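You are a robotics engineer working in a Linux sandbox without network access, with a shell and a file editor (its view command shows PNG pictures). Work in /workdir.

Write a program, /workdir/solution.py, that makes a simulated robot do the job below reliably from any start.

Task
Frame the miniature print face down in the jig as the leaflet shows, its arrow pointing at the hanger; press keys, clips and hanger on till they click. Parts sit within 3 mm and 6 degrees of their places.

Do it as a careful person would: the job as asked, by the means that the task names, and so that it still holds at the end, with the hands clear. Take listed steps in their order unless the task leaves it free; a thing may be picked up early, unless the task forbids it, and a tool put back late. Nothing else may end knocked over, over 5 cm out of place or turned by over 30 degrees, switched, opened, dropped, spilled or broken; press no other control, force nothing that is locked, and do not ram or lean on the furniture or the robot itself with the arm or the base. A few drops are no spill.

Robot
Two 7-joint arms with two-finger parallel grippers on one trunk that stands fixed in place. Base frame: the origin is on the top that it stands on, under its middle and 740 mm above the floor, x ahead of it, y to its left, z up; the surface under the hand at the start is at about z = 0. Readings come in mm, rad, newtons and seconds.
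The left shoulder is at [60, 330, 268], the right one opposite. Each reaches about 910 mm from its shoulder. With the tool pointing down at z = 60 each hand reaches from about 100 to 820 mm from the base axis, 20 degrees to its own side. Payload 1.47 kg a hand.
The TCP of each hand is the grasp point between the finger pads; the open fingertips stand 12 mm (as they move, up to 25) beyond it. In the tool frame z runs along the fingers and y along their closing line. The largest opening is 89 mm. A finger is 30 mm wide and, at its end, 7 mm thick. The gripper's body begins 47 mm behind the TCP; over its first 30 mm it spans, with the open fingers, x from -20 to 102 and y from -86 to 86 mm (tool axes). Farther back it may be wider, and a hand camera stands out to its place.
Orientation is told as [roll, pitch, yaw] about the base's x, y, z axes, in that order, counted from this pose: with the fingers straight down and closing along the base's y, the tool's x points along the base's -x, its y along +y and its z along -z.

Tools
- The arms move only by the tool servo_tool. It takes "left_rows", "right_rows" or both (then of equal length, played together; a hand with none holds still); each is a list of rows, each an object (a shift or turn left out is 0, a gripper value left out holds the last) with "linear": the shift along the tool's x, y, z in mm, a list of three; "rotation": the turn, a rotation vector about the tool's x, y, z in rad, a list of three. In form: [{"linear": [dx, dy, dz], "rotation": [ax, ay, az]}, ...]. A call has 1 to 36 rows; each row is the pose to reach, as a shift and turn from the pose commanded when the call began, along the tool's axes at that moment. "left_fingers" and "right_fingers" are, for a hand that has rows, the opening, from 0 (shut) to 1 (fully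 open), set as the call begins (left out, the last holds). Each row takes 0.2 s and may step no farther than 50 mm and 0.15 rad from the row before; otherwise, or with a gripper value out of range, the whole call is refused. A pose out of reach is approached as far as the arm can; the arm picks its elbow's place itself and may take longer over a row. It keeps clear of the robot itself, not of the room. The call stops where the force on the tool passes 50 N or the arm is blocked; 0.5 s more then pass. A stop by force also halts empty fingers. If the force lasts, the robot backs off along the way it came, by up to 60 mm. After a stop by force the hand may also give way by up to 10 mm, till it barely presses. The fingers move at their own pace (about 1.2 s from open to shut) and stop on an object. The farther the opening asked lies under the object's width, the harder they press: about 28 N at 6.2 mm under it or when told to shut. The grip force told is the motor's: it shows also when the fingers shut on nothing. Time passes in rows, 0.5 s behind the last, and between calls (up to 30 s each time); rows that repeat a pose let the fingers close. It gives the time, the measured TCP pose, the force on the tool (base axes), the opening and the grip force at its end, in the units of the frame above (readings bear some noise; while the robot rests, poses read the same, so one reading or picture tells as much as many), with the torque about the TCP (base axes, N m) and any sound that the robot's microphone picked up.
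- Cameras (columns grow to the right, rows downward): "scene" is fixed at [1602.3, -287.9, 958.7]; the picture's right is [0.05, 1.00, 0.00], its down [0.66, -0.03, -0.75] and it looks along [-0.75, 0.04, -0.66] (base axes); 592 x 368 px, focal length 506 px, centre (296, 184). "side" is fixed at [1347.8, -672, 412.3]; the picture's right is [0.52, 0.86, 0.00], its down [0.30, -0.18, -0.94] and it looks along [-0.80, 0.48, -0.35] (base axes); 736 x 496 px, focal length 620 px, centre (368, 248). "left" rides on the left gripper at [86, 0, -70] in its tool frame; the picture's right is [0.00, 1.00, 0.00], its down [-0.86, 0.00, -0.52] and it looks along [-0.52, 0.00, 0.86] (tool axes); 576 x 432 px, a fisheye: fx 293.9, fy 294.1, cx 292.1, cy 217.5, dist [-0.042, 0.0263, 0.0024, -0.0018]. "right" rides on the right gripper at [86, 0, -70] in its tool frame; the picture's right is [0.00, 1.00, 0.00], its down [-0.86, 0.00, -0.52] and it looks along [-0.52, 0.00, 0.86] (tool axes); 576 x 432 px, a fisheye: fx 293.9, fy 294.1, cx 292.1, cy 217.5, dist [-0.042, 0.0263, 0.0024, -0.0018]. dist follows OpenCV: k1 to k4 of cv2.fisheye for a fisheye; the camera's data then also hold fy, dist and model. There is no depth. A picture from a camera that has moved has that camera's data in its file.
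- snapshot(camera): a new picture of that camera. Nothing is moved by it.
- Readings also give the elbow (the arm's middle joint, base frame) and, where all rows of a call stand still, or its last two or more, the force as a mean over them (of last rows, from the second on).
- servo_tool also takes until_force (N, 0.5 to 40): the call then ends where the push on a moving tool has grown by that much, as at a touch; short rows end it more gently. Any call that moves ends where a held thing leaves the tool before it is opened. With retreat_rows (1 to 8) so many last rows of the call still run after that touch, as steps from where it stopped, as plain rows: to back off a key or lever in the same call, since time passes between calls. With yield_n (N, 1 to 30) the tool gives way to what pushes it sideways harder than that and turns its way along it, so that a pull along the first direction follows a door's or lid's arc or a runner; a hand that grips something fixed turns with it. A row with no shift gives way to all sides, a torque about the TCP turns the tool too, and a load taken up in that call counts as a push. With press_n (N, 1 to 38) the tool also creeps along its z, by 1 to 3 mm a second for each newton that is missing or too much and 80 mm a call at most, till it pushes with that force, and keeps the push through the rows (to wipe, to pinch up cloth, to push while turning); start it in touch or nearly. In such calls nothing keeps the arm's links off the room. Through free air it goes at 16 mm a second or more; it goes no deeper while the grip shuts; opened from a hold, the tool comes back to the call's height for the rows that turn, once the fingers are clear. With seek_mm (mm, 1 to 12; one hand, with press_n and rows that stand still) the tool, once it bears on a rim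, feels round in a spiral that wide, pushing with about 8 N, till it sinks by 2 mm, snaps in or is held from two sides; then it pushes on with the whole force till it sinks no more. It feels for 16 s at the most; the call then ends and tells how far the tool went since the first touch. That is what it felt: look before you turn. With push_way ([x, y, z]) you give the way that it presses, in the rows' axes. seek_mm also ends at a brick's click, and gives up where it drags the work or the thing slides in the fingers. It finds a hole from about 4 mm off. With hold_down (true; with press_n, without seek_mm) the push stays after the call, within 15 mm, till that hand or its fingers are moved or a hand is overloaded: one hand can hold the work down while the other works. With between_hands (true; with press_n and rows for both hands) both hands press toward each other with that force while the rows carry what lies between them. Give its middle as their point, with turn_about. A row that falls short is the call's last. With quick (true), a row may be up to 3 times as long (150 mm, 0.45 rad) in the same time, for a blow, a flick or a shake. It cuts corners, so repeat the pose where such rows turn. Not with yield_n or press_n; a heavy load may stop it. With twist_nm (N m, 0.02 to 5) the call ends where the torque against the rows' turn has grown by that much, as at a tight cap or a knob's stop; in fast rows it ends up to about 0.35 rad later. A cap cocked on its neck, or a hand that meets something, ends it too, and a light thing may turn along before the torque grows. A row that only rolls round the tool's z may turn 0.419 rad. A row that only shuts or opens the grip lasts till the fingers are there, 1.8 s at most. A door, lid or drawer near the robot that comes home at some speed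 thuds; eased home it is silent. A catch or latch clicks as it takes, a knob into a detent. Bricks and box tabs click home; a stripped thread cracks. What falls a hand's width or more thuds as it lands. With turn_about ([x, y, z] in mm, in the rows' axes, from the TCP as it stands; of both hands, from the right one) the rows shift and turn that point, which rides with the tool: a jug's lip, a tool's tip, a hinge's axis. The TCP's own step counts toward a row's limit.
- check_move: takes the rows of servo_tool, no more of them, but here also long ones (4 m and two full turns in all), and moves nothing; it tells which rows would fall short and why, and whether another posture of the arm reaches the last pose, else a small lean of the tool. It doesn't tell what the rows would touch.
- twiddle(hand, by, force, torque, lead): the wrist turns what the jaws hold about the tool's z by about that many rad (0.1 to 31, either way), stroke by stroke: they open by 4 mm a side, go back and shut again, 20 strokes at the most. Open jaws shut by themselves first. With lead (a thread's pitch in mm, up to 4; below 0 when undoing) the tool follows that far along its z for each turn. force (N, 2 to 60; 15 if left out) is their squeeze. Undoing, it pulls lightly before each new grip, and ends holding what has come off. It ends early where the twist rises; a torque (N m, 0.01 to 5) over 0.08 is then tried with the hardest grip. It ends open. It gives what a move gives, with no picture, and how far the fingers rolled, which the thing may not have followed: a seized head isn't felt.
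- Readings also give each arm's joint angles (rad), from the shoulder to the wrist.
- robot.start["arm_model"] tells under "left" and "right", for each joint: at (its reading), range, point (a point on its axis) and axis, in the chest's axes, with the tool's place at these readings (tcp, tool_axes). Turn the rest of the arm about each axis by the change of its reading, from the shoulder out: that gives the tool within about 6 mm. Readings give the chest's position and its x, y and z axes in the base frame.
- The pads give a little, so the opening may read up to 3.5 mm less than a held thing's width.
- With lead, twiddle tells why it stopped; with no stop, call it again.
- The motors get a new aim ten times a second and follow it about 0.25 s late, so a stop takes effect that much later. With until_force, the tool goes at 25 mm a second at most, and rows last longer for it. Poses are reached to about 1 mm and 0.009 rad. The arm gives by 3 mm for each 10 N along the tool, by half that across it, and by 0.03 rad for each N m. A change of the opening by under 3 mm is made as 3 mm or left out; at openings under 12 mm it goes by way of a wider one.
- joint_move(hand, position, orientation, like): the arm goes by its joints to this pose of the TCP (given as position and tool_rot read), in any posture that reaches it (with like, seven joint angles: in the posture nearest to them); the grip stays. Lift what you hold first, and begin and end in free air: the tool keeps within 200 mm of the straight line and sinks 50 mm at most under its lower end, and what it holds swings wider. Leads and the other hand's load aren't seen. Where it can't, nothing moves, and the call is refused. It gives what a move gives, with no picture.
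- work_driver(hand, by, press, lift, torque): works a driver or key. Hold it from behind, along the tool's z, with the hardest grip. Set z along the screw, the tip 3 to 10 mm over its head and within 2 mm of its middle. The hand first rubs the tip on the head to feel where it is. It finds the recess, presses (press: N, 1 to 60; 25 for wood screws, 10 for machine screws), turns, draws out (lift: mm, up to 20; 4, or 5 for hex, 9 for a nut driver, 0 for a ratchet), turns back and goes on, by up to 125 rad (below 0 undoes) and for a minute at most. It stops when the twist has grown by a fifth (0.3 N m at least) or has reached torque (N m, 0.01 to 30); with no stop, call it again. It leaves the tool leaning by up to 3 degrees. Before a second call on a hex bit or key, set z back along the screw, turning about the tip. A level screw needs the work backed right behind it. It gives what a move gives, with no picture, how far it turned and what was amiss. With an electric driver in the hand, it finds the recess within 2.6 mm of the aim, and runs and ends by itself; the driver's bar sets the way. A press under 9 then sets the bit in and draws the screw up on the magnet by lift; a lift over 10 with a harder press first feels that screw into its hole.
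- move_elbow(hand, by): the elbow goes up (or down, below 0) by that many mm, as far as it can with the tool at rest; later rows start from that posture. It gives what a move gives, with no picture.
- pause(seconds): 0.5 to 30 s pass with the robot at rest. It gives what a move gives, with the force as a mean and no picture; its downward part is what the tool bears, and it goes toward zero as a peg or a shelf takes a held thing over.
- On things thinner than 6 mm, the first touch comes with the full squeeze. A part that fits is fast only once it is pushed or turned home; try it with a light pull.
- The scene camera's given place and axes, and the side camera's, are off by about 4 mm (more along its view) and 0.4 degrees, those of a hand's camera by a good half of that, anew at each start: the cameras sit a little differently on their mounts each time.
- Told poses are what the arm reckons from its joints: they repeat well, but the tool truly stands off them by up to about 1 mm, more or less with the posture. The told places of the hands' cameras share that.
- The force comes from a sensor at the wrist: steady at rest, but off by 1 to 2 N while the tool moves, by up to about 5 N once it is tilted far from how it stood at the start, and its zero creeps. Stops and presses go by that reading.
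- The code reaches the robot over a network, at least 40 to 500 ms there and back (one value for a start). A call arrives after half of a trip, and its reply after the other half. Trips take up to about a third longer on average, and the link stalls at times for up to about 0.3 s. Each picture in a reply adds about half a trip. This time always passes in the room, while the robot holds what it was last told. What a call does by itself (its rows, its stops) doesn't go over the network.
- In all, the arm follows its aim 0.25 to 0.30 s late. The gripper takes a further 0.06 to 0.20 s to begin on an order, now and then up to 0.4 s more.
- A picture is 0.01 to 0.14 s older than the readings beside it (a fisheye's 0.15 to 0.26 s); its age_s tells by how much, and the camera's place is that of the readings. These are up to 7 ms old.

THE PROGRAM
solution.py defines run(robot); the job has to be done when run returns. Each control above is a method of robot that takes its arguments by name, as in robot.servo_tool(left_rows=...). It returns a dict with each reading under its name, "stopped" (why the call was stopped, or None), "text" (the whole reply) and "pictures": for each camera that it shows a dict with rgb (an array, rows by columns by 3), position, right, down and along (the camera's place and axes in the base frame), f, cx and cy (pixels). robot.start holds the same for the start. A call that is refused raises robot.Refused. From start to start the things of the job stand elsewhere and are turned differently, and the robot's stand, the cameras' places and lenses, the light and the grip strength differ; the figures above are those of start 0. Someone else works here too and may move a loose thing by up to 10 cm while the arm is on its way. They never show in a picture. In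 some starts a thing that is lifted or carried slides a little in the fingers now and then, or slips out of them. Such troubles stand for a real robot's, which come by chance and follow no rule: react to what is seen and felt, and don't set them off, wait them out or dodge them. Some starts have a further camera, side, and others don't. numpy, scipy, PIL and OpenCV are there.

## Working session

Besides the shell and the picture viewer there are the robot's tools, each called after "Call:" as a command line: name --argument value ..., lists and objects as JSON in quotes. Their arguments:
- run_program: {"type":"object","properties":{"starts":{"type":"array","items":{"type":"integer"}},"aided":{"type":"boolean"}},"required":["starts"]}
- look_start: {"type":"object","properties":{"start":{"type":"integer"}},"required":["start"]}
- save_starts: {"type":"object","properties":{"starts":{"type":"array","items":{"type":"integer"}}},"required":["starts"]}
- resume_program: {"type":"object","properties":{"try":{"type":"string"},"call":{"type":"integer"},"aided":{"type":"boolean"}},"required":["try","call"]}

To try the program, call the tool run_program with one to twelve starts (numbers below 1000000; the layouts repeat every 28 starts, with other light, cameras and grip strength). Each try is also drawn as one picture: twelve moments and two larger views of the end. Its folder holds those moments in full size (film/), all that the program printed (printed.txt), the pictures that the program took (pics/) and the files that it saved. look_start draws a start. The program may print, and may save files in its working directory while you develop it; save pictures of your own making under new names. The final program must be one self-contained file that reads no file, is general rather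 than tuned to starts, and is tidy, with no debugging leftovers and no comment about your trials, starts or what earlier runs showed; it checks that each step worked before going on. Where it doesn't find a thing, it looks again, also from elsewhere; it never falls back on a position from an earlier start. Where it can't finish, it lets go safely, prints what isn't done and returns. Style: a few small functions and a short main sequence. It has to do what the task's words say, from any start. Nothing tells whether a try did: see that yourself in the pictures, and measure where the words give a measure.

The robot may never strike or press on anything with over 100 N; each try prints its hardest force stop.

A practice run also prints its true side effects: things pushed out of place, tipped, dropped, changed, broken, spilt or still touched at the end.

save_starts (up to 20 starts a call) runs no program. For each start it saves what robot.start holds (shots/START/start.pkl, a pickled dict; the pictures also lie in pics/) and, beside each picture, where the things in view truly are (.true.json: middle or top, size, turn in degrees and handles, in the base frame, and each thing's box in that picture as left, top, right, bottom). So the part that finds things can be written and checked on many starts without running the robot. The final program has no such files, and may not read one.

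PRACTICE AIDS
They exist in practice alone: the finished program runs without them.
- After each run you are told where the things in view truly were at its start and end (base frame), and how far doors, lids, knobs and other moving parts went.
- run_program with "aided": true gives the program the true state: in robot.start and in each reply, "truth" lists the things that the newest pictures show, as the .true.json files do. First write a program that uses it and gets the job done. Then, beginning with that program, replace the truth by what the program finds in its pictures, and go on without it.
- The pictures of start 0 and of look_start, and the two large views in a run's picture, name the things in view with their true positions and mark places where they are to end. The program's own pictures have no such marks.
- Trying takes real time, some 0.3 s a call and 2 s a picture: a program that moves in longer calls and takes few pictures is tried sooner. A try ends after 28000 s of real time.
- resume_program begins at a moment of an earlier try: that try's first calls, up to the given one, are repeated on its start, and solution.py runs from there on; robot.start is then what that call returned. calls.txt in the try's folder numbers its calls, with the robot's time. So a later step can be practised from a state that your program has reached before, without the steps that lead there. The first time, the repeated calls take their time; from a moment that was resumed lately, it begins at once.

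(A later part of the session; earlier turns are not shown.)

Call:
run_program --starts '[1002,1012,1013,1014,1015,1016,1017,1018,1019,1020,1021,1022]'

```text
start 1002: the program ran to its end; ended at 1223 s after 758 calls; force stops 0; side effects: none; picture: runs/048_start1002/film.png
truly, at the start (base frame, mm): short frame rail middle [698.0, -557.0, 21.0], turned -135.0 degrees; long frame rail middle [737.0, -387.0, 21.0], turned 135.0 degrees; short frame rail middle [239.0, -97.0, 21.0], turned -135.0 degrees; long frame rail middle [424.0, -76.0, 21.0], turned -33.0 degrees; clear pane middle [580.0, -424.0, 18.0], turned 135.0 degrees; window mat middle [647.0, -491.0, 18.0], turned 135.0 degrees; miniature print middle [368.0, -212.0, 18.0], turned 135.0 degrees; backing board middle [341.0, -150.0, 24.0], turned 17.0 degrees; butterfly key middle [575.0, -63.0, 16.0], turned 139.0 degrees; butterfly key middle [630.0, -163.0, 16.0], turned -69.0 degrees; butterfly key middle [691.0, -169.0, 16.0], turned 102.0 degrees; butterfly key middle [453.0, 14.0, 16.0], turned -111.0 degrees; brass clip middle [830.0, -322.0, 15.0], turned -81.0 degrees; brass clip middle [658.0, -280.0, 15.0], turned -56.0 degrees; brass clip middle [339.0, 31.0, 15.0], turned -144.0 degrees; brass clip middle [370.0, 63.0, 15.0], turned 151.0 degrees
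truly, at the end (base frame, mm): short frame rail middle [478.0, -313.0, 35.0], turned -45.0 degrees; long frame rail middle [501.0, -233.0, 35.0], turned -135.0 degrees; short frame rail middle [582.0, -209.0, 35.0], turned 135.0 degrees; long frame rail middle [560.0, -290.0, 35.0], turned 45.0 degrees; clear pane middle [531.0, -261.0, 28.0], turned -45.0 degrees; window mat middle [529.0, -262.0, 30.0], turned -45.0 degrees; miniature print middle [529.0, -261.0, 32.0], turned -45.0 degrees; backing board middle [529.0, -261.0, 39.0], turned 135.0 degrees; butterfly key middle [446.0, -284.0, 34.0], turned 45.0 degrees; butterfly key middle [553.0, -177.0, 34.0], turned 135.0 degrees; butterfly key middle [507.0, -345.0, 34.0], turned -45.0 degrees; butterfly key middle [615.0, -238.0, 34.0], turned -136.0 degrees; brass clip middle [483.0, -308.0, 47.0], turned -46.0 degrees; brass clip middle [577.0, -214.0, 47.0], turned 135.0 degrees; brass clip middle [506.0, -237.0, 47.0], turned -136.0 degrees; brass clip middle [555.0, -285.0, 47.0], turned 44.0 degrees
DONE 17 []

start 1012: the program ran to its end; ended at 2052 s after 1109 calls; force stops 0; side effects: none; picture: runs/048_start1012/film.png
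truly, at the start (base frame, mm): short frame rail middle [719.0, -571.0, 21.0], turned -14.0 degrees; long frame rail middle [737.0, -387.0, 21.0], turned 135.0 degrees; short frame rail middle [239.0, -97.0, 21.0], turned -135.0 degrees; long frame rail middle [320.0, 13.0, 21.0], turned -43.0 degrees; clear pane middle [580.0, -424.0, 18.0], turned 135.0 degrees; window mat middle [647.0, -491.0, 18.0], turned 135.0 degrees; miniature print middle [368.0, -212.0, 18.0], turned 135.0 degrees; backing board middle [342.0, -148.0, 23.0], turned 69.0 degrees; butterfly key middle [815.0, -309.0, 16.0], turned -124.0 degrees; butterfly key middle [803.0, -503.0, 16.0], turned 111.0 degrees; butterfly key middle [582.0, -73.0, 16.0], turned 175.0 degrees; butterfly key middle [602.0, -139.0, 16.0], turned -9.0 degrees; brass clip middle [851.0, -343.0, 15.0], turned -1.0 degrees; brass clip middle [635.0, -310.0, 15.0], turned 137.0 degrees; brass clip middle [491.0, -146.0, 15.0], turned 161.0 degrees; brass clip middle [465.0, -34.0, 15.0], turned 110.0 degrees
truly, at the end (base frame, mm): short frame rail middle [478.0, -313.0, 35.0], turned -45.0 degrees; long frame rail middle [501.0, -233.0, 35.0], turned -135.0 degrees; short frame rail middle [582.0, -210.0, 35.0], turned 135.0 degrees; long frame rail middle [559.0, -290.0, 35.0], turned 45.0 degrees; clear pane middle [580.0, -424.0, 18.0], turned 135.0 degrees; window mat middle [647.0, -491.0, 18.0], turned 135.0 degrees; miniature print middle [368.0, -212.0, 18.0], turned 135.0 degrees; backing board middle [341.0, -148.0, 23.0], turned 69.0 degrees; butterfly key middle [614.0, -239.0, 34.0], turned -136.0 degrees; butterfly key middle [446.0, -285.0, 34.0], turned 45.0 degrees; butterfly key middle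 [554.0, -178.0, 34.0], turned -45.0 degrees; butterfly key middle [507.0, -345.0, 34.0], turned -45.0 degrees; brass clip middle [851.0, -343.0, 15.0], turned -1.0 degrees; brass clip middle [635.0, -311.0, 15.0], turned 137.0 degrees; brass clip middle [452.0, -85.0, 15.0], turned 120.0 degrees; brass clip middle [465.0, -34.0, 15.0], turned 110.0 degrees
DONE 8 []

start 1013: the program ran to its end; ended at 2478 s after 1258 calls; force stops 0; side effects: none; picture: runs/048_start1013/film.png
truly, at the start (base frame, mm): short frame rail middle [745.0, -571.0, 21.0], turned 161.0 degrees; long frame rail middle [737.0, -387.0, 21.0], turned 135.0 degrees; short frame rail middle [243.0, -104.0, 21.0], turned 32.0 degrees; long frame rail middle [405.0, -55.0, 21.0], turned 135.0 degrees; clear pane middle [580.0, -424.0, 18.0], turned 135.0 degrees; window mat middle [647.0, -491.0, 18.0], turned 135.0 degrees; miniature print middle [368.0, -212.0, 18.0], turned 135.0 degrees; backing board middle [318.0, -166.0, 23.0], turned -11.0 degrees; butterfly key middle [530.0, -106.0, 16.0], turned 143.0 degrees; butterfly key middle [743.0, -331.0, 16.0], turned 53.0 degrees; butterfly key middle [646.0, -122.0, 16.0], turned 162.0 degrees; butterfly key middle [664.0, -203.0, 16.0], turned -159.0 degrees; brass clip middle [679.0, -156.0, 15.0], turned 20.0 degrees; brass clip middle [796.0, -316.0, 15.0], turned 112.0 degrees; brass clip middle [471.0, -30.0, 15.0], turned 12.0 degrees; brass clip middle [437.0, 8.0, 15.0], turned -127.0 degrees
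truly, at the end (base frame, mm): short frame rail middle [478.0, -313.0, 35.0], turned -45.0 degrees; long frame rail middle [501.0, -233.0, 35.0], turned -135.0 degrees; short frame rail middle [581.0, -210.0, 35.0], turned 135.0 degrees; long frame rail middle [559.0, -290.0, 35.0], turned 45.0 degrees; clear pane middle [580.0, -424.0, 18.0], turned 135.0 degrees; window mat middle [647.0, -491.0, 18.0], turned 135.0 degrees; miniature print middle [369.0, -213.0, 18.0], turned 136.0 degrees; backing board middle [316.0, -167.0, 22.0], turned -11.0 degrees; butterfly key middle [553.0, -178.0, 34.0], turned -45.0 degrees; butterfly key middle [507.0, -345.0, 34.0], turned -44.0 degrees; butterfly key middle [446.0, -285.0, 34.0], turned 45.0 degrees; butterfly key middle [614.0, -238.0, 34.0], turned -135.0 degrees; brass clip middle [679.0, -156.0, 15.0], turned 20.0 degrees; brass clip middle [796.0, -316.0, 15.0], turned 112.0 degrees; brass clip middle [471.0, -30.0, 15.0], turned 12.0 degrees; brass clip middle [667.0, -299.0, 15.0], turned -113.0 degrees
DONE 8 []

start 1014: the program ran to its end; ended at 2650 s after 1348 calls; force stops 1, the hardest at 50 N; side effects: none; picture: runs/048_start1014/film.png
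truly, at the start (base frame, mm): short frame rail middle [689.0, -537.0, 21.0], turned -132.0 degrees; long frame rail middle [715.0, -397.0, 21.0], turned 119.0 degrees; short frame rail middle [255.0, -21.0, 21.0], turned 125.0 degrees; long frame rail middle [405.0, -55.0, 21.0], turned 135.0 degrees; clear pane middle [580.0, -424.0, 18.0], turned 135.0 degrees; window mat middle [647.0, -491.0, 18.0], turned 135.0 degrees; miniature print middle [368.0, -212.0, 18.0], turned 135.0 degrees; backing board middle [381.0, -187.0, 25.0], turned 132.0 degrees; butterfly key middle [694.0, -281.0, 16.0], turned -62.0 degrees; butterfly key middle [595.0, -109.0, 16.0], turned 151.0 degrees; butterfly key middle [499.0, -20.0, 16.0], turned -47.0 degrees; butterfly key middle [217.0, -81.0, 16.0], turned 117.0 degrees; brass clip middle [749.0, -568.0, 15.0], turned -108.0 degrees; brass clip middle [879.0, -382.0, 15.0], turned 48.0 degrees; brass clip middle [464.0, 4.0, 15.0], turned 135.0 degrees; brass clip middle [332.0, 47.0, 15.0], turned 129.0 degrees
truly, at the end (base frame, mm): short frame rail middle [479.0, -314.0, 35.0], turned -45.0 degrees; long frame rail middle [560.0, -290.0, 35.0], turned 45.0 degrees; short frame rail middle [582.0, -209.0, 35.0], turned 135.0 degrees; long frame rail middle [502.0, -232.0, 35.0], turned -135.0 degrees; clear pane middle [580.0, -424.0, 18.0], turned 135.0 degrees; window mat middle [647.0, -491.0, 18.0], turned 135.0 degrees; miniature print middle [368.0, -212.0, 18.0], turned 135.0 degrees; backing board middle [381.0, -187.0, 25.0], turned 132.0 degrees; butterfly key middle [387.0, -36.0, 16.0], turned -135.0 degrees; butterfly key middle [539.0, -91.0, 16.0], turned 131.0 degrees; butterfly key middle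 [553.0, -177.0, 35.0], turned 135.0 degrees; butterfly key middle [615.0, -238.0, 35.0], turned 45.0 degrees; brass clip middle [749.0, -568.0, 15.0], turned -108.0 degrees; brass clip middle [879.0, -382.0, 15.0], turned 48.0 degrees; brass clip middle [464.0, 4.0, 15.0], turned 135.0 degrees; brass clip middle [332.0, 47.0, 15.0], turned 129.0 degrees
DONE 6 ['key no click', 'key no click']

start 1015: the program ran to its end; ended at 1877 s after 1138 calls; force stops 0; side effects: none; picture: runs/048_start1015/film.png
truly, at the start (base frame, mm): short frame rail middle [663.0, -592.0, 21.0], turned -135.0 degrees; long frame rail middle [702.0, -422.0, 21.0], turned 135.0 degrees; short frame rail middle [153.0, -115.0, 21.0], turned 107.0 degrees; long frame rail middle [369.0, -90.0, 21.0], turned 135.0 degrees; clear pane middle [545.0, -459.0, 18.0], turned 135.0 degrees; window mat middle [612.0, -527.0, 18.0], turned 135.0 degrees; miniature print middle [334.0, -248.0, 18.0], turned 137.0 degrees; backing board middle [292.0, -195.0, 21.0], turned 146.0 degrees; butterfly key middle [639.0, -430.0, 16.0], turned -5.0 degrees; butterfly key middle [606.0, -338.0, 16.0], turned -101.0 degrees; butterfly key middle [528.0, -87.0, 16.0], turned 150.0 degrees; butterfly key middle [561.0, -120.0, 16.0], turned -101.0 degrees; brass clip middle [807.0, -441.0, 15.0], turned 39.0 degrees; brass clip middle [874.0, -421.0, 15.0], turned -110.0 degrees; brass clip middle [485.0, -70.0, 15.0], turned 165.0 degrees; brass clip middle [294.0, 10.0, 15.0], turned 71.0 degrees
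truly, at the end (base frame, mm): short frame rail middle [443.0, -348.0, 35.0], turned -45.0 degrees; long frame rail middle [466.0, -268.0, 35.0], turned -135.0 degrees; short frame rail middle [547.0, -245.0, 35.0], turned 135.0 degrees; long frame rail middle [523.0, -325.0, 35.0], turned 45.0 degrees; clear pane middle [545.0, -459.0, 18.0], turned 135.0 degrees; window mat middle [612.0, -527.0, 18.0], turned 135.0 degrees; miniature print middle [334.0, -248.0, 18.0], turned 137.0 degrees; backing board middle [293.0, -195.0, 21.0], turned 146.0 degrees; butterfly key middle [472.0, -380.0, 34.0], turned -46.0 degrees; butterfly key middle [518.0, -213.0, 34.0], turned 134.0 degrees; butterfly key middle [578.0, -274.0, 34.0], turned 45.0 degrees; butterfly key middle [411.0, -320.0, 34.0], turned 45.0 degrees; brass clip middle [807.0, -441.0, 15.0], turned 39.0 degrees; brass clip middle [874.0, -421.0, 15.0], turned -110.0 degrees; brass clip middle [486.0, -70.0, 15.0], turned 165.0 degrees; brass clip middle [294.0, 10.0, 15.0], turned 71.0 degrees
DONE 8 []

start 1016: the program ran to its end; ended at 1932 s after 1114 calls; force stops 0; side effects: none; picture: runs/048_start1016/film.png
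truly, at the start (base frame, mm): short frame rail middle [749.0, -546.0, 21.0], turned 110.0 degrees; long frame rail middle [857.0, -447.0, 21.0], turned -159.0 degrees; short frame rail middle [229.0, -62.0, 21.0], turned 94.0 degrees; long frame rail middle [405.0, -55.0, 21.0], turned 135.0 degrees; clear pane middle [580.0, -424.0, 18.0], turned 135.0 degrees; window mat middle [647.0, -491.0, 18.0], turned 135.0 degrees; miniature print middle [368.0, -212.0, 18.0], turned 135.0 degrees; backing board middle [389.0, 111.0, 21.0], turned 131.0 degrees; butterfly key middle [648.0, -189.0, 16.0], turned -22.0 degrees; butterfly key middle [691.0, -167.0, 16.0], turned -7.0 degrees; butterfly key middle [594.0, -133.0, 16.0], turned 118.0 degrees; butterfly key middle [474.0, -39.0, 16.0], turned 68.0 degrees; brass clip middle [686.0, -297.0, 15.0], turned 133.0 degrees; brass clip middle [809.0, -366.0, 15.0], turned 154.0 degrees; brass clip middle [384.0, -103.0, 15.0], turned -160.0 degrees; brass clip middle [290.0, 7.0, 15.0], turned 61.0 degrees
truly, at the end (base frame, mm): short frame rail middle [478.0, -313.0, 35.0], turned -45.0 degrees; long frame rail middle [501.0, -233.0, 35.0], turned -135.0 degrees; short frame rail middle [582.0, -210.0, 35.0], turned 135.0 degrees; long frame rail middle [559.0, -290.0, 35.0], turned 45.0 degrees; clear pane middle [580.0, -424.0, 18.0], turned 135.0 degrees; window mat middle [647.0, -491.0, 18.0], turned 135.0 degrees; miniature print middle [368.0, -212.0, 18.0], turned 135.0 degrees; backing board middle [420.0, 11.0, 15.0], turned 132.0 degrees; butterfly key middle [614.0, -239.0, 34.0], turned -136.0 degrees; butterfly key middle [507.0, -345.0, 34.0], turned 135.0 degrees; butterfly key middle [446.0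, -284.0, 34.0], turned 45.0 degrees; butterfly key middle [553.0, -177.0, 34.0], turned -43.0 degrees; brass clip middle [686.0, -297.0, 15.0], turned 133.0 degrees; brass clip middle [809.0, -366.0, 15.0], turned 154.0 degrees; brass clip middle [384.0, -103.0, 15.0], turned -160.0 degrees; brass clip middle [290.0, 7.0, 15.0], turned 61.0 degrees
DONE 8 []

start 1017: the program ran to its end; ended at 1265 s after 735 calls; force stops 0; side effects: none; picture: runs/048_start1017/film.png
truly, at the start (base frame, mm): short frame rail middle [698.0, -557.0, 21.0], turned -135.0 degrees; long frame rail middle [763.0, -306.0, 21.0], turned -135.0 degrees; short frame rail middle [224.0, -65.0, 21.0], turned -163.0 degrees; long frame rail middle [405.0, -55.0, 21.0], turned 135.0 degrees; clear pane middle [580.0, -424.0, 18.0], turned 135.0 degrees; window mat middle [647.0, -491.0, 18.0], turned 135.0 degrees; miniature print middle [368.0, -212.0, 18.0], turned 135.0 degrees; backing board middle [381.0, -167.0, 25.0], turned -161.0 degrees; butterfly key middle [840.0, -473.0, 16.0], turned -131.0 degrees; butterfly key middle [818.0, -388.0, 16.0], turned -131.0 degrees; butterfly key middle [623.0, -157.0, 16.0], turned -160.0 degrees; butterfly key middle [267.0, -147.0, 16.0], turned 149.0 degrees; brass clip middle [690.0, -222.0, 15.0], turned -67.0 degrees; brass clip middle [684.0, -274.0, 15.0], turned -154.0 degrees; brass clip middle [501.0, -134.0, 15.0], turned 88.0 degrees; brass clip middle [480.0, -53.0, 15.0], turned 131.0 degrees
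truly, at the end (base frame, mm): short frame rail middle [479.0, -313.0, 35.0], turned -45.0 degrees; long frame rail middle [502.0, -233.0, 35.0], turned -135.0 degrees; short frame rail middle [581.0, -210.0, 35.0], turned 135.0 degrees; long frame rail middle [559.0, -290.0, 35.0], turned 45.0 degrees; clear pane middle [580.0, -424.0, 18.0], turned 135.0 degrees; window mat middle [647.0, -491.0, 18.0], turned 135.0 degrees; miniature print middle [368.0, -212.0, 18.0], turned 135.0 degrees; backing board middle [381.0, -167.0, 25.0], turned -161.0 degrees; butterfly key middle [447.0, -285.0, 34.0], turned -135.0 degrees; butterfly key middle [507.0, -345.0, 34.0], turned 135.0 degrees; butterfly key middle [553.0, -178.0, 34.0], turned 135.0 degrees; butterfly key middle [614.0, -239.0, 34.0], turned 46.0 degrees; brass clip middle [690.0, -222.0, 15.0], turned -67.0 degrees; brass clip middle [684.0, -274.0, 15.0], turned -154.0 degrees; brass clip middle [501.0, -134.0, 15.0], turned 88.0 degrees; brass clip middle [480.0, -53.0, 15.0], turned 131.0 degrees
DONE 8 []

start 1018: the program ran to its end; ended at 2226 s after 1173 calls; force stops 0; side effects: none; picture: runs/048_start1018/film.png
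truly, at the start (base frame, mm): short frame rail middle [663.0, -592.0, 21.0], turned -135.0 degrees; long frame rail middle [719.0, -463.0, 21.0], turned 129.0 degrees; short frame rail middle [203.0, -133.0, 21.0], turned -135.0 degrees; long frame rail middle [534.0, -124.0, 21.0], turned -43.0 degrees; clear pane middle [545.0, -459.0, 18.0], turned 135.0 degrees; window mat middle [612.0, -527.0, 18.0], turned 135.0 degrees; miniature print middle [332.0, -247.0, 18.0], turned 135.0 degrees; backing board middle [361.0, -56.0, 15.0], turned 127.0 degrees; butterfly key middle [438.0, -196.0, 16.0], turned -42.0 degrees; butterfly key middle [662.0, -213.0, 16.0], turned -149.0 degrees; butterfly key middle [678.0, -258.0, 16.0], turned 26.0 degrees; butterfly key middle [290.0, 11.0, 16.0], turned -21.0 degrees; brass clip middle [877.0, -428.0, 15.0], turned -53.0 degrees; brass clip middle [700.0, -315.0, 15.0], turned 134.0 degrees; brass clip middle [369.0, -155.0, 15.0], turned -158.0 degrees; brass clip middle [435.0, -131.0, 15.0], turned -179.0 degrees
truly, at the end (base frame, mm): short frame rail middle [443.0, -348.0, 35.0], turned -45.0 degrees; long frame rail middle [523.0, -325.0, 35.0], turned 45.0 degrees; short frame rail middle [546.0, -245.0, 35.0], turned 135.0 degrees; long frame rail middle [466.0, -268.0, 35.0], turned -135.0 degrees; clear pane middle [545.0, -459.0, 18.0], turned 135.0 degrees; window mat middle [612.0, -527.0, 18.0], turned 135.0 degrees; miniature print middle [332.0, -247.0, 18.0], turned 134.0 degrees; backing board middle [361.0, -56.0, 15.0], turned 127.0 degrees; butterfly key middle [518.0, -213.0, 34.0], turned 135.0 degrees; butterfly key middle [411.0, -320.0, 34.0], turned 45.0 degrees; butterfly key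 middle [472.0, -380.0, 34.0], turned -45.0 degrees; butterfly key middle [578.0, -274.0, 34.0], turned -135.0 degrees; brass clip middle [877.0, -428.0, 15.0], turned -53.0 degrees; brass clip middle [700.0, -315.0, 15.0], turned 134.0 degrees; brass clip middle [369.0, -155.0, 15.0], turned -158.0 degrees; brass clip middle [572.0, -143.0, 15.0], turned -75.0 degrees
DONE 8 []

start 1019: the program ran to its end; ended at 2839 s after 1414 calls; force stops 0; side effects: none; picture: runs/048_start1019/film.png
truly, at the start (base frame, mm): short frame rail middle [751.0, -561.0, 21.0], turned 131.0 degrees; long frame rail middle [737.0, -387.0, 21.0], turned 135.0 degrees; short frame rail middle [239.0, -97.0, 21.0], turned -135.0 degrees; long frame rail middle [371.0, -28.0, 21.0], turned -39.0 degrees; clear pane middle [580.0, -424.0, 18.0], turned 135.0 degrees; window mat middle [647.0, -491.0, 18.0], turned 135.0 degrees; miniature print middle [368.0, -212.0, 20.0], turned 135.0 degrees; backing board middle [340.0, -185.0, 23.0], turned 31.0 degrees; butterfly key middle [667.0, -213.0, 16.0], turned -139.0 degrees; butterfly key middle [658.0, -298.0, 16.0], turned -11.0 degrees; butterfly key middle [613.0, -114.0, 16.0], turned 6.0 degrees; butterfly key middle [288.0, -23.0, 16.0], turned 103.0 degrees; brass clip middle [618.0, -338.0, 15.0], turned 89.0 degrees; brass clip middle [715.0, -246.0, 15.0], turned 5.0 degrees; brass clip middle [515.0, -38.0, 15.0], turned -102.0 degrees; brass clip middle [483.0, 7.0, 15.0], turned 16.0 degrees
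truly, at the end (base frame, mm): short frame rail middle [478.0, -313.0, 35.0], turned -45.0 degrees; long frame rail middle [501.0, -233.0, 35.0], turned -135.0 degrees; short frame rail middle [581.0, -210.0, 35.0], turned 135.0 degrees; long frame rail middle [558.0, -290.0, 35.0], turned 45.0 degrees; clear pane middle [580.0, -424.0, 18.0], turned 135.0 degrees; window mat middle [647.0, -491.0, 18.0], turned 135.0 degrees; miniature print middle [367.0, -211.0, 18.0], turned 135.0 degrees; backing board middle [386.0, -48.0, 15.0], turned 31.0 degrees; butterfly key middle [446.0, -284.0, 34.0], turned -135.0 degrees; butterfly key middle [553.0, -178.0, 34.0], turned 136.0 degrees; butterfly key middle [613.0, -238.0, 34.0], turned 45.0 degrees; butterfly key middle [507.0, -345.0, 34.0], turned -47.0 degrees; brass clip middle [640.0, -333.0, 15.0], turned 89.0 degrees; brass clip middle [715.0, -246.0, 15.0], turned 5.0 degrees; brass clip middle [515.0, -38.0, 15.0], turned -102.0 degrees; brass clip middle [571.0, -82.0, 15.0], turned 177.0 degrees
DONE 8 []

start 1020: the program ran to its end; ended at 1996 s after 1184 calls; force stops 0; side effects: none; picture: runs/048_start1020/film.png
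truly, at the start (base frame, mm): short frame rail middle [739.0, -507.0, 21.0], turned -77.0 degrees; long frame rail middle [702.0, -352.0, 21.0], turned 135.0 degrees; short frame rail middle [216.0, -49.0, 21.0], turned -1.0 degrees; long frame rail middle [369.0, -19.0, 21.0], turned 135.0 degrees; clear pane middle [545.0, -389.0, 18.0], turned 135.0 degrees; window mat middle [612.0, -456.0, 18.0], turned 135.0 degrees; miniature print middle [332.0, -177.0, 18.0], turned 135.0 degrees; backing board middle [315.0, -105.0, 20.0], turned -56.0 degrees; butterfly key middle [712.0, -239.0, 16.0], turned 8.0 degrees; butterfly key middle [861.0, -343.0, 16.0], turned -144.0 degrees; butterfly key middle [434.0, 10.0, 16.0], turned -130.0 degrees; butterfly key middle [590.0, -113.0, 16.0], turned -174.0 degrees; brass clip middle [755.0, -312.0, 15.0], turned 25.0 degrees; brass clip middle [616.0, -336.0, 15.0], turned -169.0 degrees; brass clip middle [650.0, -170.0, 15.0], turned 151.0 degrees; brass clip middle [417.0, 56.0, 15.0], turned -179.0 degrees
truly, at the end (base frame, mm): short frame rail middle [443.0, -278.0, 35.0], turned -45.0 degrees; long frame rail middle [524.0, -255.0, 35.0], turned 45.0 degrees; short frame rail middle [547.0, -175.0, 35.0], turned 135.0 degrees; long frame rail middle [466.0, -198.0, 35.0], turned -135.0 degrees; clear pane middle [545.0, -389.0, 18.0], turned 135.0 degrees; window mat middle [612.0, -456.0, 18.0], turned 135.0 degrees; miniature print middle [332.0, -177.0, 18.0], turned 135.0 degrees; backing board middle [315.0, -106.0, 20.0], turned -57.0 degrees; butterfly key middle [518.0, -142.0, 34.0], turned -45.0 degrees; butterfly key middle [411.0, -249.0, 34.0], turned -134.0 degrees; butterfly key middle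 [472.0, -310.0, 34.0], turned 135.0 degrees; butterfly key middle [579.0, -203.0, 34.0], turned -135.0 degrees; brass clip middle [755.0, -312.0, 15.0], turned 25.0 degrees; brass clip middle [616.0, -336.0, 15.0], turned -169.0 degrees; brass clip middle [650.0, -170.0, 15.0], turned 151.0 degrees; brass clip middle [450.0, -85.0, 15.0], turned 73.0 degrees
DONE 8 []

start 1021: the program ran to its end; ended at 2533 s after 1138 calls; force stops 0; side effects: none; picture: runs/048_start1021/film.png
truly, at the start (base frame, mm): short frame rail middle [728.0, -562.0, 21.0], turned -15.0 degrees; long frame rail middle [846.0, -448.0, 21.0], turned -140.0 degrees; short frame rail middle [252.0, -49.0, 21.0], turned 85.0 degrees; long frame rail middle [405.0, -55.0, 21.0], turned 135.0 degrees; clear pane middle [580.0, -424.0, 18.0], turned 135.0 degrees; window mat middle [647.0, -491.0, 18.0], turned 135.0 degrees; miniature print middle [368.0, -213.0, 22.0], turned 135.0 degrees; backing board middle [392.0, -224.0, 23.0], turned 130.0 degrees; butterfly key middle [818.0, -324.0, 16.0], turned 97.0 degrees; butterfly key middle [752.0, -326.0, 16.0], turned 74.0 degrees; butterfly key middle [389.0, 120.0, 16.0], turned 80.0 degrees; butterfly key middle [577.0, -109.0, 16.0], turned 88.0 degrees; brass clip middle [634.0, -312.0, 15.0], turned 41.0 degrees; brass clip middle [808.0, -371.0, 15.0], turned 29.0 degrees; brass clip middle [313.0, -133.0, 15.0], turned -134.0 degrees; brass clip middle [523.0, -1.0, 15.0], turned -77.0 degrees
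truly, at the end (base frame, mm): short frame rail middle [479.0, -314.0, 35.0], turned -45.0 degrees; long frame rail middle [502.0, -234.0, 35.0], turned -135.0 degrees; short frame rail middle [582.0, -210.0, 35.0], turned 135.0 degrees; long frame rail middle [559.0, -290.0, 35.0], turned 45.0 degrees; clear pane middle [580.0, -424.0, 18.0], turned 135.0 degrees; window mat middle [647.0, -491.0, 18.0], turned 135.0 degrees; miniature print middle [370.0, -215.0, 21.0], turned 136.0 degrees; backing board middle [395.0, -228.0, 22.0], turned 134.0 degrees; butterfly key middle [447.0, -285.0, 34.0], turned 45.0 degrees; butterfly key middle [614.0, -238.0, 34.0], turned -135.0 degrees; butterfly key middle [508.0, -346.0, 34.0], turned -45.0 degrees; butterfly key middle [554.0, -178.0, 34.0], turned -45.0 degrees; brass clip middle [634.0, -312.0, 15.0], turned 41.0 degrees; brass clip middle [808.0, -371.0, 15.0], turned 29.0 degrees; brass clip middle [313.0, -133.0, 15.0], turned -134.0 degrees; brass clip middle [425.0, -115.0, 15.0], turned -73.0 degrees
DONE 8 []

start 1022: the program ran to its end; ended at 2244 s after 1178 calls; force stops 0; side effects: none; picture: runs/048_start1022/film.png
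truly, at the start (base frame, mm): short frame rail middle [698.0, -557.0, 21.0], turned -135.0 degrees; long frame rail middle [737.0, -387.0, 21.0], turned 135.0 degrees; short frame rail middle [239.0, -97.0, 21.0], turned -135.0 degrees; long frame rail middle [405.0, -55.0, 21.0], turned 135.0 degrees; clear pane middle [580.0, -424.0, 18.0], turned 135.0 degrees; window mat middle [647.0, -491.0, 18.0], turned 135.0 degrees; miniature print middle [368.0, -212.0, 18.0], turned 135.0 degrees; backing board middle [344.0, -214.0, 25.0], turned -132.0 degrees; butterfly key middle [877.0, -394.0, 16.0], turned 124.0 degrees; butterfly key middle [770.0, -499.0, 16.0], turned -160.0 degrees; butterfly key middle [526.0, -126.0, 16.0], turned -131.0 degrees; butterfly key middle [480.0, -150.0, 16.0], turned -39.0 degrees; brass clip middle [707.0, -270.0, 15.0], turned -89.0 degrees; brass clip middle [746.0, -305.0, 15.0], turned -108.0 degrees; brass clip middle [513.0, -70.0, 15.0], turned 82.0 degrees; brass clip middle [577.0, -88.0, 15.0], turned -131.0 degrees
truly, at the end (base frame, mm): short frame rail middle [478.0, -313.0, 35.0], turned -45.0 degrees; long frame rail middle [558.0, -290.0, 35.0], turned 45.0 degrees; short frame rail middle [582.0, -210.0, 35.0], turned 135.0 degrees; long frame rail middle [501.0, -233.0, 35.0], turned -135.0 degrees; clear pane middle [580.0, -424.0, 18.0], turned 135.0 degrees; window mat middle [647.0, -491.0, 18.0], turned 135.0 degrees; miniature print middle [368.0, -212.0, 18.0], turned 135.0 degrees; backing board middle [344.0, -214.0, 25.0], turned -132.0 degrees; butterfly key middle [446.0, -285.0, 34.0], turned 43.0 degrees; butterfly key middle [614.0, -239.0, 34.0], turned -136.0 degrees; butterfly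 key middle [506.0, -345.0, 34.0], turned 135.0 degrees; butterfly key middle [554.0, -178.0, 34.0], turned 135.0 degrees; brass clip middle [707.0, -270.0, 15.0], turned -89.0 degrees; brass clip middle [746.0, -305.0, 15.0], turned -108.0 degrees; brass clip middle [513.0, -70.0, 15.0], turned 82.0 degrees; brass clip middle [577.0, -88.0, 15.0], turned -131.0 degrees
DONE 8 []
```

```bash
cd /workdir; cp bak_044/clean_045.py solution.py; for d in runs/048*; do echo "== $d"; grep -h "gauge\|FAULT\|RECOVERED\|FAILED\|snatch\|nudge\|lift out\|in its pocket\|DONE\|CRASH\|Not done\|TROUBLE" $d/log.txt | cut -c1-130; done
```

```text
== runs/048_start1002
  gauge right 3.099999999878122 [ 533.16 -261.43   48.  ] stopped in row 8 (right hand): the force on the tool changed by as much 
TROUBLE the backing is not in the fingers 350
  gauge left 1.000000008139068 [ 370.77 -284.13   34.  ] stopped in row 7 (left hand): the force on the tool changed by as much as
TROUBLE the right arm was stopped on its way 675
DONE 17 []
== runs/048_start1012
  gauge right 1.1999999999710411 [ 530.72 -263.42   48.  ] stopped in row 8 (right hand): the force on the tool changed by as much
FAULT topple key [152.  67.  57.]
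TROUBLE dropped 224
FAULT topple key [145.  16.  48.]
TROUBLE dropped 389
FAULT edge hanger [103. -59.  52.]
TROUBLE dropped 615
RECOVERED hanger 1 730
FAULT edge clip [-92. -38.  45.]
TROUBLE dropped 751
RECOVERED clip 1 913
FAULT edge hanger [ 41. -62.  55.]
TROUBLE dropped 934
RECOVERED hanger 1 1096
DONE 8 []
== runs/048_start1013
  gauge right 1.5999999999793957 [ 532.6 -260.    48. ] stopped in row 8 (right hand): the force on the tool changed by as much as
TROUBLE the short rail is not in the fingers 159
FAULT topple key [148.  43.  49.]
TROUBLE dropped 256
TROUBLE the right arm was stopped on its way 397
TROUBLE the key is not in the fingers 472
FAULT edge hanger [ 99. -27.  49.]
TROUBLE dropped 591
RECOVERED hanger 1 813
FAULT edge clip [-108.  -51.   42.]
TROUBLE dropped 834
RECOVERED clip 1 950
FAULT edge hanger [-41. -62.  58.]
TROUBLE dropped 971
  snatch 42.269701804981736 0
TROUBLE the hanger is not in the fingers 1188
RECOVERED hanger 2 1244
DONE 8 []
== runs/048_start1014
  gauge right 0.7000000000131408 [ 528.34 -261.77   48.  ] stopped in row 8 (right hand): the force on the tool changed by as much
FAULT topple key [128.  95.  38.]
TROUBLE dropped 203
FAULT topple key [ 50. 131.  61.]
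TROUBLE dropped 396
TROUBLE the key is not in the fingers 511
  lift out short rail
TROUBLE the short rail is not in the fingers 631
  lift out short rail
TROUBLE a key was on its head 1066
DONE 6 ['key no click', 'key no click']
== runs/048_start1015
  gauge right 0.8000000000175618 [ 491.11 -294.69   48.  ] stopped in row 8 (right hand): the force on the tool changed by as much
FAULT topple key [114. 103.  39.]
TROUBLE dropped 236
  lift out short rail
TROUBLE a key was on its head 433
TROUBLE the right arm was stopped on its way 586
  lift out short rail
TROUBLE a key was on its head 769
DONE 8 []
== runs/048_start1016
  gauge right 0.8000000001606651 [ 532.86 -263.47   48.  ] stopped in row 8 (right hand): the force on the tool changed by as much
FAULT topple key [141.  85.  48.]
TROUBLE dropped 213
FAULT topple key [141.  87.  39.]
TROUBLE dropped 379
  lift out long rail
TROUBLE a key was on its head 579
  snatch 49.10788139990622 0
FAULT edge hanger [ 42. -60.  51.]
TROUBLE dropped 1007
RECOVERED hanger 1 1102
DONE 8 []
== runs/048_start1017
  gauge right 0.999999999996291 [ 530.17 -263.1    48.  ] stopped in row 8 (right hand): the force on the tool changed by as much 
FAULT topple key [148.  21.  39.]
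TROUBLE dropped 297
FAULT edge hanger [-90.  62.  58.]
TROUBLE dropped 501
TROUBLE no clear way for the right arm 554
TROUBLE no clear way for the right arm 589
TROUBLE no clear way for the right arm 624
TROUBLE no clear way for the right arm 659
TROUBLE no clear way for the right arm 694
TROUBLE no clear way for the right arm 729
FAILED hanger
DONE 8 []
== runs/048_start1018
  gauge right 0.9000000000489337 [ 490.77 -289.33   48.  ] stopped in row 8 (right hand): the force on the tool changed by as much
TROUBLE the key is not where it was 217
FAULT topple key [146. -59.  46.]
TROUBLE dropped 310
  lift out short rail
TROUBLE a key was on its head 498
FAULT edge hanger [ 8. 70. 53.]
TROUBLE dropped 870
RECOVERED hanger 1 969
FAULT edge clip [-83.  74.  42.]
TROUBLE dropped 990
  snatch 21.537186558296117 0
RECOVERED clip 1 1161
DONE 8 []
== runs/048_start1019
  gauge right 1.5000000001684484 [ 531.86 -260.89   48.  ] stopped in row 8 (right hand): the force on the tool changed by as much
FAULT topple key [148.  21.  36.]
TROUBLE dropped 276
FAULT edge clip [100. -61.  60.]
TROUBLE dropped 459
RECOVERED clip 1 558
FAULT edge hanger [107. -21.  53.]
TROUBLE dropped 579
RECOVERED hanger 1 753
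FAULT edge clip [ 10. -71.  60.]
TROUBLE dropped 774
TROUBLE the fallen clip is not in the fingers 852
TROUBLE the fallen clip is not in the fingers 906
TROUBLE the fallen clip is not in the fingers 984
TROUBLE no clip is in sight and free 1185
TROUBLE the fallen clip is not in the fingers 1227
RECOVERED clip 6 1402
DONE 8 []
== runs/048_start1020
  gauge right 0.5999999998847585 [ 493.92 -225.23   48.  ] stopped in row 8 (right hand): the force on the tool changed by as much
FAULT topple key [150.  45.  63.]
TROUBLE dropped 223
FAULT topple key [  52. -106.   40.]
TROUBLE dropped 404
  lift out short rail
TROUBLE a key was on its head 581
FAULT edge clip [-33.  71.  45.]
TROUBLE dropped 948
TROUBLE the backing is not in the fingers 999
  snatch 38.48764311280733 1
  nudge clip -2.9593878398401072 [ 418.47 -201.53   25.96] [19.76 19.84  0.  ]
  snatch 31.661712348069656 2
RECOVERED clip 2 1171
DONE 8 []
== runs/048_start1021
  gauge right 0.5999999999020034 [ 532.44 -261.54   48.  ] stopped in row 8 (right hand): the force on the tool changed by as much
TROUBLE the long rail is not in the fingers 98
FAULT topple key [  38. -161.   38.]
TROUBLE dropped 355
FAULT edge hanger [104. -35.  49.]
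TROUBLE dropped 576
RECOVERED hanger 1 846
FAULT edge clip [-108.    3.   45.]
TROUBLE dropped 867
RECOVERED clip 1 983
FAULT edge hanger [-23.  75.  57.]
TROUBLE dropped 1004
  snatch 39.75431575088167 0
RECOVERED hanger 1 1126
DONE 8 []
== runs/048_start1022
  gauge right 0.6999999999707285 [ 530.8  -262.64   48.  ] stopped in row 8 (right hand): the force on the tool changed by as much
TROUBLE the long rail is not where it was 62
FAULT topple key [   9. -200.   60.]
TROUBLE dropped 275
FAULT topple key [145.  18.  44.]
TROUBLE dropped 445
  lift out long rail
TROUBLE a key was on its head 629
  snatch 41.42972158241626 0
FAULT edge hanger [-94. -42.  57.]
TROUBLE dropped 985
RECOVERED hanger 1 1161
DONE 8 []
```

```bash
cd /workdir/runs; sed -n '/FAULT edge hanger/,$p' 048_start1017/log.txt | grep -v "^   #" | cut -c1-200 | head -30; echo ======; sed -n '/FAULT topple key \[ 50/,$p' 048_start1014/log.txt | grep -v "^   #\|  rail \|  jig\|  line\|  held\|^survey" | cut -c1-190 | head -150
```

```text
FAULT edge hanger [-90.  62.  58.]
TROUBLE dropped 501
  lost at [ 422.99 -282.06   67.28]
  jig 0.747659 [-0.02 -0.49 -0.08]
gone []
  examine 3 [ 428.09 -297.27   31.34] [31. 41.] fallen hanger 0.43/0.57 [ 424.91 -287.36   33.29] tilt 0.29
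  examine 3 [ 421.24 -282.83   31.46] [31.] fallen hanger 0.72/0.72 [ 421.22 -282.38   31.83] tilt 0.00
survey backing:0.54 mat:0.71 pane:0.51 clip:0.59 clip:0.54 clip:0.54 clip:0.30 fallen h:0.72 missing ['print']
TROUBLE no clear way for the right arm 554
  jig 0.74000776 [-0.   -0.25  0.  ]
gone []
survey backing:0.54 mat:0.71 pane:0.51 clip:0.59 clip:0.54 clip:0.54 clip:0.30 fallen h:0.72 missing ['print']
TROUBLE no clear way for the right arm 589
  jig 0.71820194 [-0.14  0.17 -0.15]
gone []
survey backing:0.54 mat:0.71 pane:0.51 clip:0.59 clip:0.54 clip:0.54 clip:0.30 fallen h:0.72 missing ['print']
TROUBLE no clear way for the right arm 624
  jig 0.6742302 [ 0.01  0.11 -0.05]
gone ['pane']
survey backing:0.54 mat:0.71 clip:0.59 clip:0.54 clip:0.54 clip:0.30 fallen h:0.72 pane:0.51 missing ['print']
TROUBLE no clear way for the right arm 659
  jig 0.7741918 [-0.05 -0.08 -0.17]
gone []
survey backing:0.54 mat:0.71 clip:0.59 clip:0.54 clip:0.54 clip:0.30 fallen h:0.72 pane:0.51 missing ['print']
TROUBLE no clear way for the right arm 694
  jig 0.77983207 [ 0.1  -0.35 -0.08]
gone []
survey backing:0.54 mat:0.71 clip:0.59 clip:0.54 clip:0.54 clip:0.30 fallen h:0.72 pane:0.51 missing ['print']
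TROUBLE no clear way for the right arm 729
FAILED hanger
======
FAULT topple key [ 50. 131.  61.]
TROUBLE dropped 396
  lost at [ 472.75 -132.96   69.75]
gone []
  examine 3 [ 466.35 -118.19    9.  ] [9.] fallen key 0.76/0.76 [ 467.26 -121.44    9.33] tilt 0.00
  pick fallen key support 0.74 [-0.28  0.46 -0.08 -0.01] cost 0.8 tilt 0.0 width 11 twist 0.058
  grip 11.8 18.3 [-0.22 -0.27 -0.35] twist 0.002
  tipped [500.1 -87.1  33.7] [ 0.92  0.81 -0.02  1.7  -0.94  1.43  2.58] 17.409851232660742
gone []
  examine 3 [503.12 -93.07   9.  ] [9.] key 0.88/0.88 [503.22 -93.4    8.93] tilt 0.00
  pick key support 0.84 [ 0.05  0.04 -0.04 -0.  ] cost 0.0 tilt 0.0 width 11 twist 0.03
  grip 12.2 18.5 [-0.37  0.07  0.03] twist 0.033
   !! ['stopped in row 6 (right hand): the held thing left the tool; the commanded pose is now the measured one']
TROUBLE the key is not in the fingers 511
  lost at [502.63 -93.33  59.38]
gone []
  examine 3 [504.07 -93.61   9.  ] [9.] key 0.88/0.88 [503.99 -93.94   9.06] tilt 0.00
  pick key support 1.00 [-0.28  0.26  0.04  0.  ] cost 4.7 tilt 0.0 width 18 twist 0.494
  grip 18.6 16.4 [-0.18  0.1   0.01] twist 0.45
  down 7.3187500000000085 [-0.01  0.23]
  press 6 [ 447.3 -285.2   73.5] [-1.2  1.   6.9]
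  seek 0.01875000000001137 [-1.65 -0.55] stopped in row 6 (right hand): it sank and bears again, or is held from two sides; the commanded pose is now the measured one
  press 6 [ 446.  -283.3   66.2] [-1.3 -1.1  6. ]
STEP 8 pane call 589
  top [-0.24 -0.05 -0.7 ]
  press 14 [ 447.3 -284.8   65.3] [-2.  -1.3 14.6]
  press 22 [ 447.4 -284.9   65.3] [-0.5  0.1 20.4]
  press 30 [ 447.4 -284.8   65.3] [-0.3 -1.  29.1]
  press 38 [ 447.4 -284.8   65.2] [-0.6  0.  38.2]
  press 38 [ 447.4 -284.8   65.2] [-0.3  0.1 38. ]
  top [-0.04  2.45 -0.9 ]
  press 14 [ 447.8 -282.4   65.4] [-0.1 -1.2 13.4]
  press 22 [ 447.9 -282.4   65.4] [-2.1 -0.1 23.1]
  press 30 [ 447.9 -282.3   65.4] [-2.  -1.2 31.7]
  press 38 [ 447.9 -282.5   65.3] [-0.4  0.2 37.8]
  press 38 [ 447.9 -282.5   65.3] [ 1.7  0.2 36.7]
  top [-0.04 -1.95 -0.7 ]
  press 14 [ 447.9 -286.9   65.2] [ 0.   0.8 13.3]
  press 22 [ 447.9 -286.8   65.2] [-2.1 -2.  22.9]
  press 30 [ 447.9 -286.7   65.2] [-2.  -0.9 31.7]
  press 38 [ 447.9 -286.8   65.1] [-0.4  0.5 37.7]
  press 38 [ 447.9 -286.8   65.1] [-0.5  0.4 37.7]
  result key 1.00/0 [ 0.  0.  0.  0. -0.  0.]
  lift out short rail
  pick short rail support 0.81 [-0.47 -0.45  0.32 -0.  ] cost 0.0 tilt 0.0 width 30 twist 0.108
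  grip 30.0 18.1 [ 0.26 -0.19  0.18] twist 0.0
   !! ['stopped in row 5 (right hand): the held thing left the tool; the commanded pose is now the measured one']
TROUBLE the short rail is not in the fingers 631
  lost at [ 476.24 -314.47   73.02]
gone ['pane']
  examine 3 [ 561.06 -403.6     9.  ] [ 9. 17.] key 0.19/0.37 [ 557.24 -410.18    7.49] tilt 0.41
  examine 3 [ 550.14 -411.49    9.  ] [ 9. 17.] fallen key 0.15/0.36 [ 546.65 -409.83    7.49] tilt 0.54
  examine 3 [ 568.62 -392.34    9.  ] [ 9. 16.] key 0.15/0.38 [ 565.64 -393.49    5.39] tilt 0.23
  examine 3 [ 623.39 -525.5     9.  ] [ 9. 19.] fallen key 0.07/0.41 [ 628.95 -520.57   12.96] tilt 0.48
  examine 3 [ 310.72 -223.17    9.  ] [9.] fallen key 0.15/0.31 [ 313.44 -222.45    8.28] tilt 0.00
  examine 3 [ 315.17 -218.22    9.  ] [9.] fallen key 0.18/0.37 [ 318.31 -217.4     8.5 ] tilt 0.00
  examine 3 [ 632.1  -523.28    9.  ] [ 9. 19.] key 0.09/0.39 [ 625.56 -526.22   16.48] tilt 0.55
  examine 3 [ 520.41 -381.37    9.  ] [ 9. 31.] fallen key 0.06/0.31 [ 523.32 -379.4     9.78] tilt 0.00
  examine 3 [ 443.82 -285.82   22.95] [23. 43.] key 0.41/0.47 [ 447.59 -282.17   36.52] tilt 0.48
  pick short rail support 0.89 [ 0.01 -0.62 -0.27  0.01] cost 3.6 tilt 0.7 width 30 twist 0.044
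  grip 30.0 16.9 [-0.57  0.21  0.41] twist 0.04
  spot 2.146606491919134
  put down [ 58. 168.] 0.5488549823179767
gone []
  examine 3 [422.63 -70.76  10.63] [ 9. 27.] key 0.66/0.72 [422.06 -70.94  13.25] tilt 0.02
  examine 3 [ 623.4  -525.92    9.  ] [ 9. 19.] key 0.10/0.28 [ 621.67 -523.3     9.41] tilt 0.00
  examine 3 [ 482.2  -131.47    9.  ] [ 9. 27.] key 0.64/0.70 [ 482.83 -132.31   14.69] tilt 0.02
  pick key support 0.85 [ 0.16  0.15  0.01 -0.  ] cost 12.8 tilt 0.0 width 11 twist 0.016
  grip 12.2 16.5 [-0.27 -0.    0.07] twist 0.014
  spot 0.5214427086189456
  put down [ 73. 261.] 0.2978797514649756
gone []
  pick key support 0.74 [ 0.56  0.   -0.03  0.02] cost 15.8 tilt 0.0 width 11 twist 0.016
  grip 12.2 16.2 [ 0.07 -0.17  0.16] twist 0.017
  spot 0.5437094991451444
  put down [112. 117.] -0.15923732163209436
gone ['pane']
  pick short rail support 0.90 [0.1  0.02 0.13 0.  ] cost 0.0 tilt 0.0 width 30 twist 0.035
  grip 30.0 17.9 [-0.23  0.12 -0.03] twist 0.033
  lower 0 0.9 0.11864910721428856 [0.07 0.7 ]
  result short rail 0.95/199 [ 0.18 -0.5   0.66  0.04 -0.34 -0.01]
STEP 105 key call 972
  pick key support 0.81 [-0.2   0.5  -0.03  0.  ] cost 0.0 tilt 0.0 width 11 twist 0.028
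  grip 12.2 18.9 [-0.24 -0.26 -0.05] twist 0.026
  down 7.012500000000003 [0.55 0.15]
  press 6 [ 509.2 -345.6   73.2] [-1.5 -0.6  6.5]
  seek -0.1875 [-0.52  0.12] stopped in row 6 (right hand): it sank and bears again, or is held from two sides; the commanded pose is now the measured one
  press 6 [ 508.7 -345.6   66.5] [-1.6 -0.5  6.7]
STEP 107 key call 999
  pick key support 0.82 [ 0.36 -0.09 -0.02  0.01] cost 0.0 tilt 0.0 width 11 twist 0.016
  grip 12.2 17.0 [-0.03  0.14  0.23] twist 0.016
  down -0.1875 [-0.35 -0.27]
STEP 108 pane call 1018
  top [ 0.18 -0.41 -0.7 ]
  press 14 [ 508.  -345.7   65.3] [ 0.4 -0.5 12.2]
   !! ['stopped in row 5 (right hand): the force on the tool passed its limit at 50 N (the readings are from after the stop); the commande']
  press 22 [ 509.5 -345.5   65.8] [ 0.6 -0.3  2. ]
  press 30 [ 510.1 -345.7   66. ] [-2.5 -0.6 28.4]
  press 38 [ 510.  -345.7   66. ] [ 0.9 -0.9 36.2]
  press 38 [ 510.  -345.7   66. ] [-0.4 -0.8 38.3]
  top [-1.82 -0.41 -0.7 ]
  press 14 [ 506.3 -345.8   65.3] [-1.8 -0.4 13.4]
  press 22 [ 506.2 -345.7   65.3] [ 0.2 -0.6 21.7]
  press 30 [ 506.3 -345.7   65.3] [-1.5 -0.6 30.4]
  press 38 [ 506.3 -345.7   65.2] [-1.2 -0.8 38.2]
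  press 38 [ 506.2 -345.7   65.2] [ 1.  -0.8 37. ]
  top [ 2.78 -0.11 -0.8 ]
  press 14 [ 511.  -345.6   65.2] [-1.  -0.5 13.7]
  press 22 [ 510.8 -345.6   65.2] [-1.  -0.5 21.5]
  press 30 [ 510.7 -345.6   65.1] [ 0.1 -0.7 29. ]
  press 38 [ 510.6 -345.6   65.1] [-1.5 -0.8 37.9]
  press 38 [ 510.6 -345.6   65.1] [-1.4 -0.8 37.8]
  result key 1.00/0 [-0.  0.  0.  0. -0. -0.]
  lift out short rail
  pick short rail support 0.90 [-0.74 -0.28  0.15 -0.  ] cost 0.0 tilt 0.0 width 30 twist -0.07
  grip 30.0 16.7 [-0.06 -0.01 -0.15] twist -0.066
  spot 2.1212932458563736
  put down [ 58. 165.] 0.3174981359974094
TROUBLE a key was on its head 1066
gone ['pane']
  pick key support 0.93 [-0.21 -0.11 -0.08  0.01] cost 12.8 tilt 0.0 width 11 twist 0.054
  grip 12.2 16.5 [-0.29  0.15 -0.34] twist 0.056
  spot 0.5271249475160057
  put down [ 58. 261.] -0.23792658005151246
gone ['pane']
  pick fallen key support 0.63 [-0.19  0.22  0.12 -0.  ] cost 12.8 tilt 0.0 width 11 twist 0.042
  grip 12.2 17.2 [-0.29 -0.47  0.49] twist 0.045
  spot 1.466911007952518
  put down [112. 117.] -1.3408243820592922
gone []
  pick fallen key support 0.88 [-0.25  0.09  0.04 -0.  ] cost 0.9 tilt 0.0 width 18 twist 0.0
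  grip 18.6 17.1 [-0.54 -0.15 -0.22] twist 0.005
  refused 2 [ 0.46  0.23  0.02  1.92 -0.01  1.   -1.09] [ 0.95  0.64  0.    1.58 -0.95  1.62  2.34]
  tipped [515.8 -40.7  34.7] [ 0.96  0.9  -0.03  1.54 -0.95  1.47  2.5 ] 18.86737239538178
gone []
  examine 3 [520.99 -49.8    9.  ] [9.] fallen key 0.78/0.78 [521.54 -50.39   9.31] tilt 0.00
  pick fallen key support 0.89 [-0.13  0.11  0.04 -0.  ] cost 0.8 tilt 0.0 width 18 twist 0.002
  grip 19.4 16.6 [-0.16  0.09 -0.33] twist 0.0
  tipped [540.4 -78.5  33.4] [ 0.79  1.32  0.01  0.75 -0.7   1.97  2.47] 17.57539707944936
gone ['pane']
  examine 3 [539.25 -89.88   9.  ] [9.] key 0.89/0.89 [539.22 -90.74   9.04] tilt 0.00
  pick short rail support 0.92 [ 0.09 -0.23  0.25 -0.  ] cost 0.0 tilt 0.0 width 30 twist 0.056
  grip 30.0 17.1 [ 0.02 -0.08  0.25] twist 0.052
  lower 0 0.9 -0.08696775008946744 [0.67 0.26]
  result short rail 0.93/197 [ 0.66 -0.39  0.78  0.03 -0.31 -0.05]
DONE 6 ['key no click', 'key no click']
```

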